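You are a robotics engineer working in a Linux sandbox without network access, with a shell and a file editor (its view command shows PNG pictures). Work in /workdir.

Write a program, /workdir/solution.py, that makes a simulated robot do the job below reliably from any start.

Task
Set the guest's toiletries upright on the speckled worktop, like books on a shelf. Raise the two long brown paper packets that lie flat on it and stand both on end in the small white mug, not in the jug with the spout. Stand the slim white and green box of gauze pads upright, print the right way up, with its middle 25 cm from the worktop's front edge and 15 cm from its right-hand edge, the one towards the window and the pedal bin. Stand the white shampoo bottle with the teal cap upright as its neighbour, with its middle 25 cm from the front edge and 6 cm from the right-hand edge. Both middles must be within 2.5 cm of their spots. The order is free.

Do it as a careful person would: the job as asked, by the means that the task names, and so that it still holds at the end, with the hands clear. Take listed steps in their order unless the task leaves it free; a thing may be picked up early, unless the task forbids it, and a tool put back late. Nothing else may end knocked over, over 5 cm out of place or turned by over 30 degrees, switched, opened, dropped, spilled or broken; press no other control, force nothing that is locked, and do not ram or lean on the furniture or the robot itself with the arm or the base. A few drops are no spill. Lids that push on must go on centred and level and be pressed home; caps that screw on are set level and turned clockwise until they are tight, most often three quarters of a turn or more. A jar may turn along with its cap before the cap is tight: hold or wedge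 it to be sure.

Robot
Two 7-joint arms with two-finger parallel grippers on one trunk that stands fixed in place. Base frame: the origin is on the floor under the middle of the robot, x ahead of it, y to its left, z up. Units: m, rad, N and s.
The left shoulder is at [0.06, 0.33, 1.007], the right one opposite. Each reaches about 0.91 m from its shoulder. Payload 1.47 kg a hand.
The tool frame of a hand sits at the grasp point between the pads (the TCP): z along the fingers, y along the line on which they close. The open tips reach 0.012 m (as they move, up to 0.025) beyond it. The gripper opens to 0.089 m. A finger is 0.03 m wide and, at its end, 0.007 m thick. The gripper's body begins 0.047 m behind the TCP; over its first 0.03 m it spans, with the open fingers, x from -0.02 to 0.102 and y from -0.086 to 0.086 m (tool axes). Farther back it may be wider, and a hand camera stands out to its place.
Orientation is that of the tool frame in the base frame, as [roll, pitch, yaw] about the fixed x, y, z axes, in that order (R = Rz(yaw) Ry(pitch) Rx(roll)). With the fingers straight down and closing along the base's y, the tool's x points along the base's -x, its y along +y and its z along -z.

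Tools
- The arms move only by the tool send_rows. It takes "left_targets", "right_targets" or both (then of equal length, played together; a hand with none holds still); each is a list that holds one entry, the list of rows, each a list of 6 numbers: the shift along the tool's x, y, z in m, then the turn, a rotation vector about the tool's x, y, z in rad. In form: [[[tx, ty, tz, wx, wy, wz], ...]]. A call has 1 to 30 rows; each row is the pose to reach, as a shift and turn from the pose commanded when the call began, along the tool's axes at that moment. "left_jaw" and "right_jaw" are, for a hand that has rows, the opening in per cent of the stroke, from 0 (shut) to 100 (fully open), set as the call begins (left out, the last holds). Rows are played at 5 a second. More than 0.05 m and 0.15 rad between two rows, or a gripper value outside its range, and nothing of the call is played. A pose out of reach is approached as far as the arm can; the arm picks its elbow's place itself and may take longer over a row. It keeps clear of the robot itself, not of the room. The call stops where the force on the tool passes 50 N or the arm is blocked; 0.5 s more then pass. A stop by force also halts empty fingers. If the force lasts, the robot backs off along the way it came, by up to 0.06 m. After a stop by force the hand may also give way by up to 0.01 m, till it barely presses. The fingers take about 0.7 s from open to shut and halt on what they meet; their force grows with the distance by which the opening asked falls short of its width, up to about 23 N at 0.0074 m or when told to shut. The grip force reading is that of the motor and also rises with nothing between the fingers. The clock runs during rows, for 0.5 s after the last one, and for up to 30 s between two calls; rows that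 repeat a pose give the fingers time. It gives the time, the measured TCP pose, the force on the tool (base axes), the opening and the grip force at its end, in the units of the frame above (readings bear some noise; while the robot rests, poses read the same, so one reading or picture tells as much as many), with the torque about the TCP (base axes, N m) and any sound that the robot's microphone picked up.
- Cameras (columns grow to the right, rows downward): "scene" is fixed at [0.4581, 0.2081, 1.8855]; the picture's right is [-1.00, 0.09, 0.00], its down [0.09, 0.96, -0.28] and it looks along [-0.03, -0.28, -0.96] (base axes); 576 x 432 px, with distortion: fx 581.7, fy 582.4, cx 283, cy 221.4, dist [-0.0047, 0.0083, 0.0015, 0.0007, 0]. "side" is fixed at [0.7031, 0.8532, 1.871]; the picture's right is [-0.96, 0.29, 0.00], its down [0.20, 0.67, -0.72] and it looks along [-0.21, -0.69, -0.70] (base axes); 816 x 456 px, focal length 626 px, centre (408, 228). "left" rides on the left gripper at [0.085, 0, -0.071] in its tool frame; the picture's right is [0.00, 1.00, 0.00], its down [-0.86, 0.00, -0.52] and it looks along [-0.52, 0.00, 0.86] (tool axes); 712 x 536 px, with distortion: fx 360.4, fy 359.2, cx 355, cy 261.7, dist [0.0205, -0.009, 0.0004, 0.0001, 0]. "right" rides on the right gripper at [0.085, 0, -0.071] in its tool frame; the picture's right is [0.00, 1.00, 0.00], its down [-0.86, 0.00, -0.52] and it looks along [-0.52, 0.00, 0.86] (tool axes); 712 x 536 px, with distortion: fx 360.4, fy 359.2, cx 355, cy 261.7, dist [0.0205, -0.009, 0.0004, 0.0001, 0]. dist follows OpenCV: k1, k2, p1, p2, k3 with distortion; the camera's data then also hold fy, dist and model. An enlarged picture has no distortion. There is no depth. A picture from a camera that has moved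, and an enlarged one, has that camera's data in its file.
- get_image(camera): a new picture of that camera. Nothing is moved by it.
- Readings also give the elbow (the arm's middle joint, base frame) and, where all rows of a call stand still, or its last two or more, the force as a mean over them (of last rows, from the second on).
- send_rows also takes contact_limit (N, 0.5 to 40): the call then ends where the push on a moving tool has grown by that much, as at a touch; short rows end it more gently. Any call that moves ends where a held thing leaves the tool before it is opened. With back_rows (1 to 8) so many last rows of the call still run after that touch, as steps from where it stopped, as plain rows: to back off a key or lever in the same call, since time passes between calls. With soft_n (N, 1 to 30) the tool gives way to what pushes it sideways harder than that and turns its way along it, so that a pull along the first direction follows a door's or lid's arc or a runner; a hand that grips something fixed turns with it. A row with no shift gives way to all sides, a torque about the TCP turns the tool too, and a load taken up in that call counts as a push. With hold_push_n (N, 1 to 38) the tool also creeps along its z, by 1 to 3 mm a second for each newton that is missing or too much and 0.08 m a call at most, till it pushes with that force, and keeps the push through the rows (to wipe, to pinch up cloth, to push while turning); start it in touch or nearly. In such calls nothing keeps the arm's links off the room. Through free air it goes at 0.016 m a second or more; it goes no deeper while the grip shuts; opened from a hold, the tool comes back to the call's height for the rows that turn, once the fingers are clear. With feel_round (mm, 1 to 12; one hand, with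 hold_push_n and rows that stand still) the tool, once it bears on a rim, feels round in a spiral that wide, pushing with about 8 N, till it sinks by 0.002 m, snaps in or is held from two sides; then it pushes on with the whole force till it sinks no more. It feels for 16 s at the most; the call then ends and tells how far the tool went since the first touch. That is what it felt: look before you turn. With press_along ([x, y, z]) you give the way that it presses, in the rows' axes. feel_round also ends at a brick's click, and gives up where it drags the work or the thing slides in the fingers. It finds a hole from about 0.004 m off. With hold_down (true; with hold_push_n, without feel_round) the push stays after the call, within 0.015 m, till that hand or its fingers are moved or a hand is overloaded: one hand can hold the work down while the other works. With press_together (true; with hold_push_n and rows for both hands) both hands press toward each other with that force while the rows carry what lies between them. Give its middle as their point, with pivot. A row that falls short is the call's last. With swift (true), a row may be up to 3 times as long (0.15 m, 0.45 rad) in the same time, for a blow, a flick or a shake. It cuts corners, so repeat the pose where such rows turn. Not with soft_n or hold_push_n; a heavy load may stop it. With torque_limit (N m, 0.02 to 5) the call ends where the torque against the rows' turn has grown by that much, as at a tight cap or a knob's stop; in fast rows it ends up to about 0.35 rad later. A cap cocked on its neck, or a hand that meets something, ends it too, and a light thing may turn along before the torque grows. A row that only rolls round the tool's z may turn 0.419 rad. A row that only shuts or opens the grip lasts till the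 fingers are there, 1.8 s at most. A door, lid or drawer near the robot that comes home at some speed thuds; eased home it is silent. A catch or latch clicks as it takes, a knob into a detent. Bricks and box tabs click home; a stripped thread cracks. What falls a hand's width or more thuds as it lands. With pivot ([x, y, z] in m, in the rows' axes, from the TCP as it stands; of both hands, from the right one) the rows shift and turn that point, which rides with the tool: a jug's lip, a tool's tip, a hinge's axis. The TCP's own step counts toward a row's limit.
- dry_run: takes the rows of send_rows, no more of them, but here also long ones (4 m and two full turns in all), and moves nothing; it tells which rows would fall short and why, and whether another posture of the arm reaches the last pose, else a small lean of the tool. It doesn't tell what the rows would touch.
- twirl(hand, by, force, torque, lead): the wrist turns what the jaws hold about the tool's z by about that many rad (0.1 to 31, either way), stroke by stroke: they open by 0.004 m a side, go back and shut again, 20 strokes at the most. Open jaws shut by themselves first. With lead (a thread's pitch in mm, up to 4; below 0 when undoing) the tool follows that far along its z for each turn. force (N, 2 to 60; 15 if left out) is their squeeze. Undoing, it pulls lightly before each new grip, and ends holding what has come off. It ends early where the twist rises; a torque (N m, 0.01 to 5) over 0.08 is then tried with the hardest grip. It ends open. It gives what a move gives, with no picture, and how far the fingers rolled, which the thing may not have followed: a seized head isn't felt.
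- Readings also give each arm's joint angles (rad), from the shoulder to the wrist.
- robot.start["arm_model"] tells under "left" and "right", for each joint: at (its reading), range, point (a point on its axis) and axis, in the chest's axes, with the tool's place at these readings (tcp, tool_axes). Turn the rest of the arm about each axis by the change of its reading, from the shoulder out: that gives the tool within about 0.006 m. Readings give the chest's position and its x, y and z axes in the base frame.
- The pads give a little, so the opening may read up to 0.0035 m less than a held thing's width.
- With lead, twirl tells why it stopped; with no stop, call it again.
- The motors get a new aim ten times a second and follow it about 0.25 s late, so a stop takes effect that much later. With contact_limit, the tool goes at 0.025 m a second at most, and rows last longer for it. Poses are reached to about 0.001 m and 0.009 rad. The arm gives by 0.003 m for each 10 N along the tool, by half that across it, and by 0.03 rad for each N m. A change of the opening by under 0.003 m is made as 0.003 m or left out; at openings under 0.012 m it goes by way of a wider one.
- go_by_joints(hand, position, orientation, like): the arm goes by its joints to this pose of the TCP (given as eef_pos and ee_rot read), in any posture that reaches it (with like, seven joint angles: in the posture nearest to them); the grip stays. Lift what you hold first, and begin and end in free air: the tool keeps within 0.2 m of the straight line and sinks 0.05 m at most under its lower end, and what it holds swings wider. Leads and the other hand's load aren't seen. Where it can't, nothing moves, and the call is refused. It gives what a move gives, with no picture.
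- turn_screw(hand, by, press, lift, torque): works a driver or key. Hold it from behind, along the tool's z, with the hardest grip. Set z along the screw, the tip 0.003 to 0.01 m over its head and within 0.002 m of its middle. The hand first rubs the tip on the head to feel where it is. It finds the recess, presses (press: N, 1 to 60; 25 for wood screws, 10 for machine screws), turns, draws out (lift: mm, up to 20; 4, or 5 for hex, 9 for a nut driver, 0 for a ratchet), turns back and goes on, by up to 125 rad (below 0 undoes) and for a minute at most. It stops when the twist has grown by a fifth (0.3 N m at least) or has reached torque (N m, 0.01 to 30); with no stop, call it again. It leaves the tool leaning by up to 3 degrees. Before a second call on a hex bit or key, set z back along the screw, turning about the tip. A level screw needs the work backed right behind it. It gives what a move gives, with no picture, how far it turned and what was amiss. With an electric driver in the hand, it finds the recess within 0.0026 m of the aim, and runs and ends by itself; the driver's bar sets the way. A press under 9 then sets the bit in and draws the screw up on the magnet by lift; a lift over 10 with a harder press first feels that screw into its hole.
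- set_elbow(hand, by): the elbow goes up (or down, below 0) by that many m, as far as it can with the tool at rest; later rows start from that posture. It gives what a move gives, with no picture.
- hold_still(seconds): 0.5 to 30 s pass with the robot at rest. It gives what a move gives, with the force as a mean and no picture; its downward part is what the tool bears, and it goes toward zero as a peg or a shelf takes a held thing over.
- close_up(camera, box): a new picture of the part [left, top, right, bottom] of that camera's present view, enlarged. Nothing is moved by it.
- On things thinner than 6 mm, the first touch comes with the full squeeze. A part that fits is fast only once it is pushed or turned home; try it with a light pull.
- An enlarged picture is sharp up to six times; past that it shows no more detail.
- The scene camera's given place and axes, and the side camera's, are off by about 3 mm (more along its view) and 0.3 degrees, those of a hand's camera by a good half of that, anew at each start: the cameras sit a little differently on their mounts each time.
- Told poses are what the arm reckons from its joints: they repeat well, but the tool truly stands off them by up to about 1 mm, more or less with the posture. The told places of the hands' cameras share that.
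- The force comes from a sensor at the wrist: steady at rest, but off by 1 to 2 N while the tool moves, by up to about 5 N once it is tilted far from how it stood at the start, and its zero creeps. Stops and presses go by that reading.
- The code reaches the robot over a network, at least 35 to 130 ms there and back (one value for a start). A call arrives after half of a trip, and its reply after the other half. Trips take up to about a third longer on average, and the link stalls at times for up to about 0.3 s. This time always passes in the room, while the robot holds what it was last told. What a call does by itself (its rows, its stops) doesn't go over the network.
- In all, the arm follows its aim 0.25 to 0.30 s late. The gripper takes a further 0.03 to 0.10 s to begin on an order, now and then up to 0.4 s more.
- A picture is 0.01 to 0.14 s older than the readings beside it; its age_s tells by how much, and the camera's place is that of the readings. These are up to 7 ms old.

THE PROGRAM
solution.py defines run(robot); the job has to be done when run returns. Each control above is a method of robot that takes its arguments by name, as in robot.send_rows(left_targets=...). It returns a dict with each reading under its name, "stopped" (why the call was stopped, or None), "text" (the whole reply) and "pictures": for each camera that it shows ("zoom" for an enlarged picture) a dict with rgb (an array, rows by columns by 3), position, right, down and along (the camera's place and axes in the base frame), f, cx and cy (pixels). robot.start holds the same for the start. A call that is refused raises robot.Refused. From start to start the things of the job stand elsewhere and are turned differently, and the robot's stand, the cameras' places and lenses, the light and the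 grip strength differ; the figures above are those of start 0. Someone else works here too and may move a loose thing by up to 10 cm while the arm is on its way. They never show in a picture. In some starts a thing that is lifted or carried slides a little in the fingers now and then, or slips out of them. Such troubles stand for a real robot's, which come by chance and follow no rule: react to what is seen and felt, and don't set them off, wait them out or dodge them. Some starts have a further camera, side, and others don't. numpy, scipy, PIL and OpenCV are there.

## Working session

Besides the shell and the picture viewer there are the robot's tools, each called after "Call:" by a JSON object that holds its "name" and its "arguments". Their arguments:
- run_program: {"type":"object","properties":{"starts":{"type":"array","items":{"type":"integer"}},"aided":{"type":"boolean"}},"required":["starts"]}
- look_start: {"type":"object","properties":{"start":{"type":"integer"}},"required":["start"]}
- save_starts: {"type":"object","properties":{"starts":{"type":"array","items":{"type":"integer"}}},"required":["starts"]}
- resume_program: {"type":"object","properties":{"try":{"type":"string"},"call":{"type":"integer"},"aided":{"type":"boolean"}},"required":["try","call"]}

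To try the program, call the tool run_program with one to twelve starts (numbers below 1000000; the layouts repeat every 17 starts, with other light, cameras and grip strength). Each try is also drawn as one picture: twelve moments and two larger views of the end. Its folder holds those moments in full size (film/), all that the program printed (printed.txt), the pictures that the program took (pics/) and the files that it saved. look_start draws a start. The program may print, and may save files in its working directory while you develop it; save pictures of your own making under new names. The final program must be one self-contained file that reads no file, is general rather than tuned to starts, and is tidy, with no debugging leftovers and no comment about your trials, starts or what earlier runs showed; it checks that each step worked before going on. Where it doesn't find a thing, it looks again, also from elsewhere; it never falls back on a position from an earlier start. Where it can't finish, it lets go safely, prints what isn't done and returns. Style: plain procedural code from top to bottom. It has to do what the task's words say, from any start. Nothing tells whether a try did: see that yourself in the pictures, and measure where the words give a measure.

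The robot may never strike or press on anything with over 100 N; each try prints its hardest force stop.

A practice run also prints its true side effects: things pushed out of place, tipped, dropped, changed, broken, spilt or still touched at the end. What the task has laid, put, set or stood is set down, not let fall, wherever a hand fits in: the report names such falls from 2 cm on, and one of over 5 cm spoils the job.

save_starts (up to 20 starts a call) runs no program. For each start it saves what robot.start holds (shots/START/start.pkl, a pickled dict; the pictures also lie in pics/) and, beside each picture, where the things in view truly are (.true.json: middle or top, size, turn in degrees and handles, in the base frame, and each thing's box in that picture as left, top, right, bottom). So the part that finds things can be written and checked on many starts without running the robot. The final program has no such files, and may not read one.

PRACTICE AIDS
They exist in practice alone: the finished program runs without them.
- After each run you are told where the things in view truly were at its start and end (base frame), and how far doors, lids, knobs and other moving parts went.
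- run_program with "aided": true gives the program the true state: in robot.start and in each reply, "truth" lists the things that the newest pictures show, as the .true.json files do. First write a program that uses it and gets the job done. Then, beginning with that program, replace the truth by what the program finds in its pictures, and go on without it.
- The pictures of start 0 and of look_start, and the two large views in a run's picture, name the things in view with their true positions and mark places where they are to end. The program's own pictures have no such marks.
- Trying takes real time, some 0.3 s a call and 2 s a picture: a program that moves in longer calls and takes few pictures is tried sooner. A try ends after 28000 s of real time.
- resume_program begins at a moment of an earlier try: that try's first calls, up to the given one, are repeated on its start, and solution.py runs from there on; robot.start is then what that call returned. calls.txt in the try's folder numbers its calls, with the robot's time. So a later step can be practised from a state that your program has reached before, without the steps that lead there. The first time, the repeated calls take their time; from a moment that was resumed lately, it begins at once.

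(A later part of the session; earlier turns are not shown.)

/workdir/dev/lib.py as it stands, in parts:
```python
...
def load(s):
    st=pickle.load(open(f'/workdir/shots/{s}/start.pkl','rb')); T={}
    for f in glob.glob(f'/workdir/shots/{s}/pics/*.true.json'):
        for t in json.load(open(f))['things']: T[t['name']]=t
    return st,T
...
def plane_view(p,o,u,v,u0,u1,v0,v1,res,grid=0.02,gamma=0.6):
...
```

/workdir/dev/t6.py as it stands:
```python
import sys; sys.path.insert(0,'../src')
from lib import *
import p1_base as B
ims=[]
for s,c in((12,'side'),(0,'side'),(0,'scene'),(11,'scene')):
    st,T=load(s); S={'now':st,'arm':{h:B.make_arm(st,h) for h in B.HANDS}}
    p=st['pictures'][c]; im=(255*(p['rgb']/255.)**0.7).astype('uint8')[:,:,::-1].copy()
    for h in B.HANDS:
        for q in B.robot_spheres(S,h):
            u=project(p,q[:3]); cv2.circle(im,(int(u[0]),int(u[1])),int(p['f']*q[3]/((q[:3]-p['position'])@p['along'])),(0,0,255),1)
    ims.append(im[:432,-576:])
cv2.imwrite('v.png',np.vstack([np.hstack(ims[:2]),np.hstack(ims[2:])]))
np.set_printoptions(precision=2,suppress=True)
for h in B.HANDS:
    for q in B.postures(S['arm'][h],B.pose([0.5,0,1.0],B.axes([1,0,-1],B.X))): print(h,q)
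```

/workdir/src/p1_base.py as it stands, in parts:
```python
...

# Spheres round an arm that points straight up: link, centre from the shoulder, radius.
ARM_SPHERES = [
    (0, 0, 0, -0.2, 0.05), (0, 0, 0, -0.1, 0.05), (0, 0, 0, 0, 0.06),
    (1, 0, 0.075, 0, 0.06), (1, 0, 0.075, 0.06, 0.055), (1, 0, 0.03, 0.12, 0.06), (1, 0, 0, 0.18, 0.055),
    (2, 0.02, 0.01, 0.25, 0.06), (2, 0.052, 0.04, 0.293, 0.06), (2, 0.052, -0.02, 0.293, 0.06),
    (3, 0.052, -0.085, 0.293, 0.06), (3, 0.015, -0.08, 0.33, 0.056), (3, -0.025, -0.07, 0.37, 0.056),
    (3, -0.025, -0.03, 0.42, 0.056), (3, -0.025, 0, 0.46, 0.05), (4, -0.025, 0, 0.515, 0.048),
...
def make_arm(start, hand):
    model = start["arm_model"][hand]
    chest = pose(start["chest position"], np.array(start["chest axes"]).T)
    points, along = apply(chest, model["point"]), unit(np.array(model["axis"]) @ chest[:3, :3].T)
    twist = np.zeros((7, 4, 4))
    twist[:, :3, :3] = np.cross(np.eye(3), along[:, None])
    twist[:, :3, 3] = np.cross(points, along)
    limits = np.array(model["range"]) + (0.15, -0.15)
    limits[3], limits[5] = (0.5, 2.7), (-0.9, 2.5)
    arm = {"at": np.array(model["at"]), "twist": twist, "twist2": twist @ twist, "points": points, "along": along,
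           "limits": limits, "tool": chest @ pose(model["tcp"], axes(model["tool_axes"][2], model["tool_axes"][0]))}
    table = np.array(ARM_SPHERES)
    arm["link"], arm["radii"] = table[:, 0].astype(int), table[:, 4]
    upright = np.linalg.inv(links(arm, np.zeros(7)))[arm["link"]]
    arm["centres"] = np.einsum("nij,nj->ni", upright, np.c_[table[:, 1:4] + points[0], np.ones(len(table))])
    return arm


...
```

```bash
cd /workdir; python - <<'E'
import re
s=open('src/p1_base.py').read()
s=s.replace('''    table = np.array(ARM_SPHERES)
''','''    table = np.array(ARM_SPHERES) * (1, 1, -1 if hand == "left" else 1, 1, 1)
''').replace("# Spheres round an arm that points straight up: link, centre from the shoulder, radius.","# Spheres round the right arm when it points straight up: link, centre from the shoulder, radius.")
open('src/p1_base.py','w').write(s)
E
cd dev; python t6.py; python - <<'E'
from lib import *
for s in range(17):
    st,T=load(s); w=T['wash cupboard worktop']['top']; fx,ry=w[0]-0.273,w[1]-0.23
    o=f'{s:2d} corner({fx:.3f},{ry:.3f})'
    for n,k in(('comb','comb packet'),('dent','dental kit packet'),('mug','mug'),('box','box of gauze pads'),('bot','shampoo bottle')):
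        t=T.get(k)
        o+= f' {n}({t["centre"][0]-fx:.3f},{t["centre"][1]-ry:.3f},{t["yaw"]:.0f})' if t else f' {n}(?)'
    print(o)
E
```

```text
left [ 0.8  -0.04 -0.04  2.21 -1.03  0.61  1.54]
left [ 1.52 -0.06 -0.74  2.21 -1.07  0.64  1.56]
left [-0.07 -0.07  0.82  2.22 -0.97  0.57  1.5 ]
left [ 1.93 -0.1  -1.13  2.2  -1.12  0.69  1.58]
left [-0.77 -0.59  1.44  2.3   0.11  0.33  0.74]
right [ 0.8  -0.04 -0.04  2.21 -1.03  0.61  1.54]
right [ 1.52 -0.06 -0.74  2.21 -1.07  0.64  1.56]
right [-0.06 -0.07  0.81  2.22 -0.97  0.57  1.5 ]
right [ 1.93 -0.1  -1.13  2.2  -1.12  0.68  1.58]
right [-0.77 -0.59  1.45  2.3   0.11  0.33  0.74]
 0 corner(0.336,-0.292) comb(0.092,0.227,-106) dent(0.153,0.395,92) mug(0.328,0.333,100) box(0.124,0.137,0) bot(0.020,0.072,-90)
 1 corner(0.286,-0.242) comb(0.275,0.153,-81) dent(0.124,0.402,-90) mug(0.315,0.270,177) box(0.118,0.244,0) bot(0.147,0.058,-90)
 2 corner(0.286,-0.242) comb(0.088,0.243,88) dent(0.089,0.382,83) mug(0.274,0.352,-155) box(0.121,0.190,0) bot(0.148,0.067,-90)
 3 corner(0.336,-0.192) comb(0.188,0.243,-177) dent(0.124,0.402,-90) mug(0.350,0.268,-84) box(0.115,0.304,0) bot(0.037,0.083,-90)
 4 corner(0.336,-0.242) comb(0.179,0.094,147) dent(0.124,0.402,-90) mug(0.338,0.269,-170) box(0.102,0.211,0) bot(0.051,0.058,-90)
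 5 corner(0.336,-0.292) comb(0.124,0.302,-90) dent(0.109,0.394,-91) mug(0.325,0.286,18) box(0.131,0.247,0) bot(0.130,0.088,-90)
 6 corner(0.336,-0.242) comb(0.068,0.286,131) dent(0.124,0.402,-90) mug(0.337,0.342,-175) box(0.090,0.161,0) bot(0.147,0.092,-90)
 7 corner(0.336,-0.242) comb(0.152,0.271,-180) dent(0.124,0.402,-90) mug(0.332,0.363,1) box(0.081,0.123,0) bot(0.021,0.059,-90)
 8 corner(0.336,-0.242) comb(0.090,0.245,-98) dent(0.124,0.402,-90) mug(0.310,0.271,118) box(0.098,0.163,0) bot(0.165,0.085,-90)
 9 corner(0.286,-0.192) comb(0.106,0.314,106) dent(0.124,0.402,-90) mug(0.354,0.252,87) box(0.116,0.190,0) bot(0.122,0.081,-90)
10 corner(0.336,-0.242) comb(0.193,0.097,-133) dent(0.124,0.402,-90) mug(0.319,0.330,-98) box(0.127,0.252,0) bot(0.029,0.092,-90)
11 corner(0.286,-0.242) comb(0.265,0.188,85) dent(0.124,0.402,-90) mug(0.170,0.305,149) box(0.094,0.071,0) bot(0.020,0.090,-90)
12 corner(0.336,-0.242) comb(0.195,0.243,13) dent(0.116,0.382,-91) mug(0.335,0.306,-165) box(0.096,0.255,0) bot(0.153,0.054,-90)
13 corner(0.336,-0.242) comb(0.124,0.302,-90) dent(0.106,0.379,-92) mug(0.303,0.282,139) box(0.104,0.149,0) bot(0.137,0.062,-90)
14 corner(0.336,-0.242) comb(0.245,0.202,108) dent(0.081,0.326,-67) mug(0.345,0.342,-113) box(0.074,0.150,0) bot(0.192,0.089,-90)
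15 corner(0.336,-0.292) comb(0.098,0.262,-98) dent(0.124,0.402,-90) mug(0.348,0.306,-94) box(0.117,0.156,0) bot(0.017,0.082,-90)
16 corner(0.336,-0.242) comb(0.123,0.256,-93) dent(0.124,0.402,-90) mug(0.298,0.309,172) box(0.084,0.162,0) bot(0.146,0.063,-90)
```

View /workdir/dev/v.png

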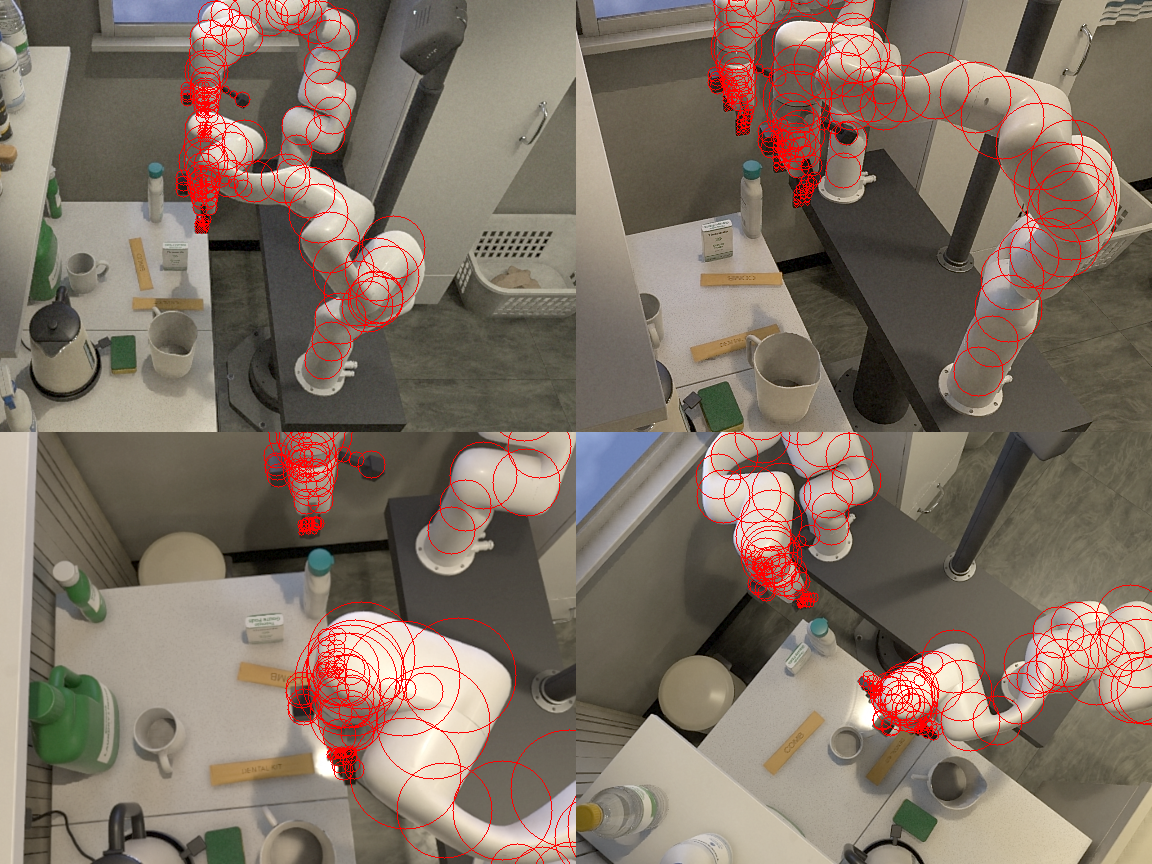

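```bash
cd /workdir/dev; python - <<'E'
from lib import *
L=pickle.load(open('../runs/005_start10/log.pkl','rb'))
print([n for n,p,r in L])
D={n:p for n,p,r in L}
st,T=load(10)
b=np.array(T['shampoo bottle']['centre']); b[2]=0.77
j=np.array(T['white jug']['centre']); j[2]=0.77
print(T['white jug'],T['mug'],T['shampoo bottle'])
ims=[plane_view(D['t_front'],b,[0,1,0],[0,0,1],-0.06,0.06,-0.01,0.23,0.0005),plane_view(D['t_left'],b,[1,0,0],[0,0,1],-0.06,0.06,-0.01,0.23,0.0005)]
jj=j+[0,0,0.145]; h=np.array([np.cos(np.radians(-60)),np.sin(np.radians(-60)),0])
ims.append(plane_view(D['jug'],jj,h,np.cross([0,0,1],h),-0.12,0.12,-0.12,0.12,0.0005))
m=np.array(T['mug']['centre']); m[2]=0.865;a=np.radians(T['mug']['yaw']); h=np.array([np.cos(a),np.sin(a),0])
ims.append(plane_view(D['mug'],m,h,np.cross([0,0,1],h),-0.08,0.08,-0.12,0.12,0.0005))
H=min(i.shape[0] for i in ims)
top=np.hstack([i[:H] for i in ims])
bot=np.hstack([cv2.resize(D[k]['rgb'][:,:,::-1],(top.shape[1]//3,320)) for k in('s1','s2','s3')])
cv2.imwrite('v.png',np.vstack([top[:,:bot.shape[1]],bot]))
E
```

```text
['s2', 's2_full', 's1', 's1_full', 's3', 's3_full', 'b_left', 'b_left_full', 't_left', 't_left_full', 'b_right', 'b_right_full', 'arm', 'arm_full', 'b_front', 'b_front_full', 't_front', 't_front_full', 'b_back', 'b_back_full', 't_back', 't_back_full', 'arm2', 'arm2_full', 'b_top', 'b_top_full', 'mug', 'mug_full', 'mug_l', 'mug_l_full', 'jug', 'jug_full', 't_top', 't_top_full']
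{'name': 'white jug', 'centre': [0.45, 0.292, 0.843], 'size': [0.161, 0.12, 0.145], 'yaw': -60.0, 'tilt': 0, 'foot_top_z': [0.77, 0.915], 'box': [463, 139, 684, 291]} {'name': 'mug', 'centre': [0.655, 0.088, 0.817], 'size': [0.116, 0.078, 0.095], 'yaw': -98.0, 'tilt': 0, 'foot_top_z': [0.77, 0.865], 'handles': [[0.647, 0.035, 0.825]], 'box': [304, 300, 389, 386]} {'name': 'shampoo bottle', 'centre': [0.365, -0.15, 0.867], 'size': [0.076, 0.044, 0.195], 'yaw': -90.0, 'tilt': 0, 'foot_top_z': [0.77, 0.965], 'box': [-13, 95, 162, 195]}
```

View /workdir/dev/v.png

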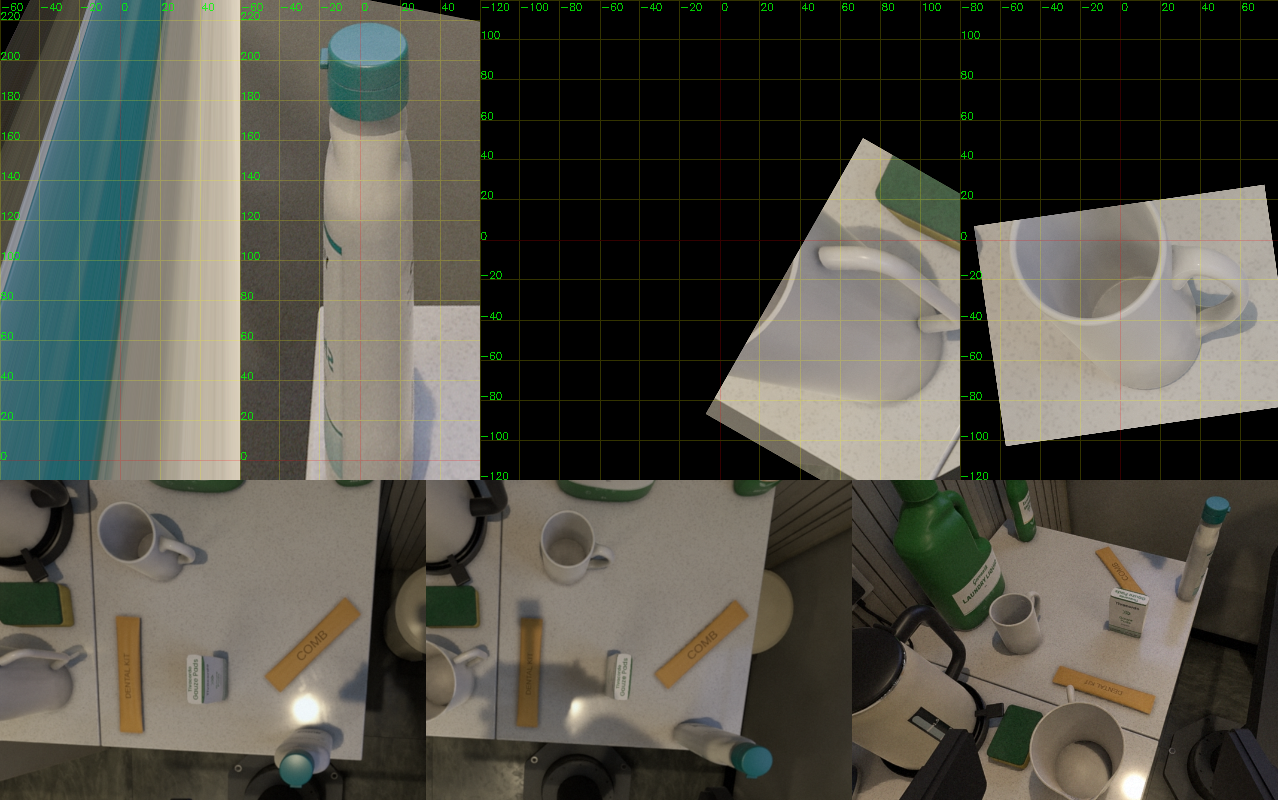

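```bash
cd /workdir/dev; python - <<'E'
from lib import *
L=pickle.load(open('../runs/005_start10/log.pkl','rb'))
D={n:p for n,p,r in L}
st,T=load(10)
b=np.array(T['shampoo bottle']['centre']); b[2]=0.77
j=np.array(T['white jug']['centre']); j[2]=0.77
ims=[plane_view(D['t_back_full'],b,[0,1,0],[0,0,1],-0.06,0.06,-0.01,0.23,0.0005)]
L3=pickle.load(open('../runs/003_start0/log.pkl','rb')); D3={n:p for n,p,r in L3}; print(list(D3))
jj=j+[0,0,0.145]; h=np.array([np.cos(np.radians(-60)),np.sin(np.radians(-60)),0])
ims.append(plane_view(D['s3'],jj,h,np.cross([0,0,1],h),-0.12,0.12,-0.12,0.12,0.0005))
for k in('t_front_full','t_top'):
    im=D[k]['rgb'][:,:,::-1]; im=(255*(im/255.)**0.7).astype('uint8'); ims.append(cv2.resize(im,(400,300))); ims[-1]=np.vstack([ims[-1],np.zeros((200,400,3),'uint8')])
H=min(i.shape[0] for i in ims)
cv2.imwrite('v.png',np.hstack([i[:H] for i in ims]))
E
```

```text
['pre', 'pre2', 'held0', 'held1', 'held2', 'held2s', 'held2l', 'held3', 'held4', 'held5', 'held6', 'held6l', 'box0', 'box1', 'bot0', 'bot1', 'bot2']
```

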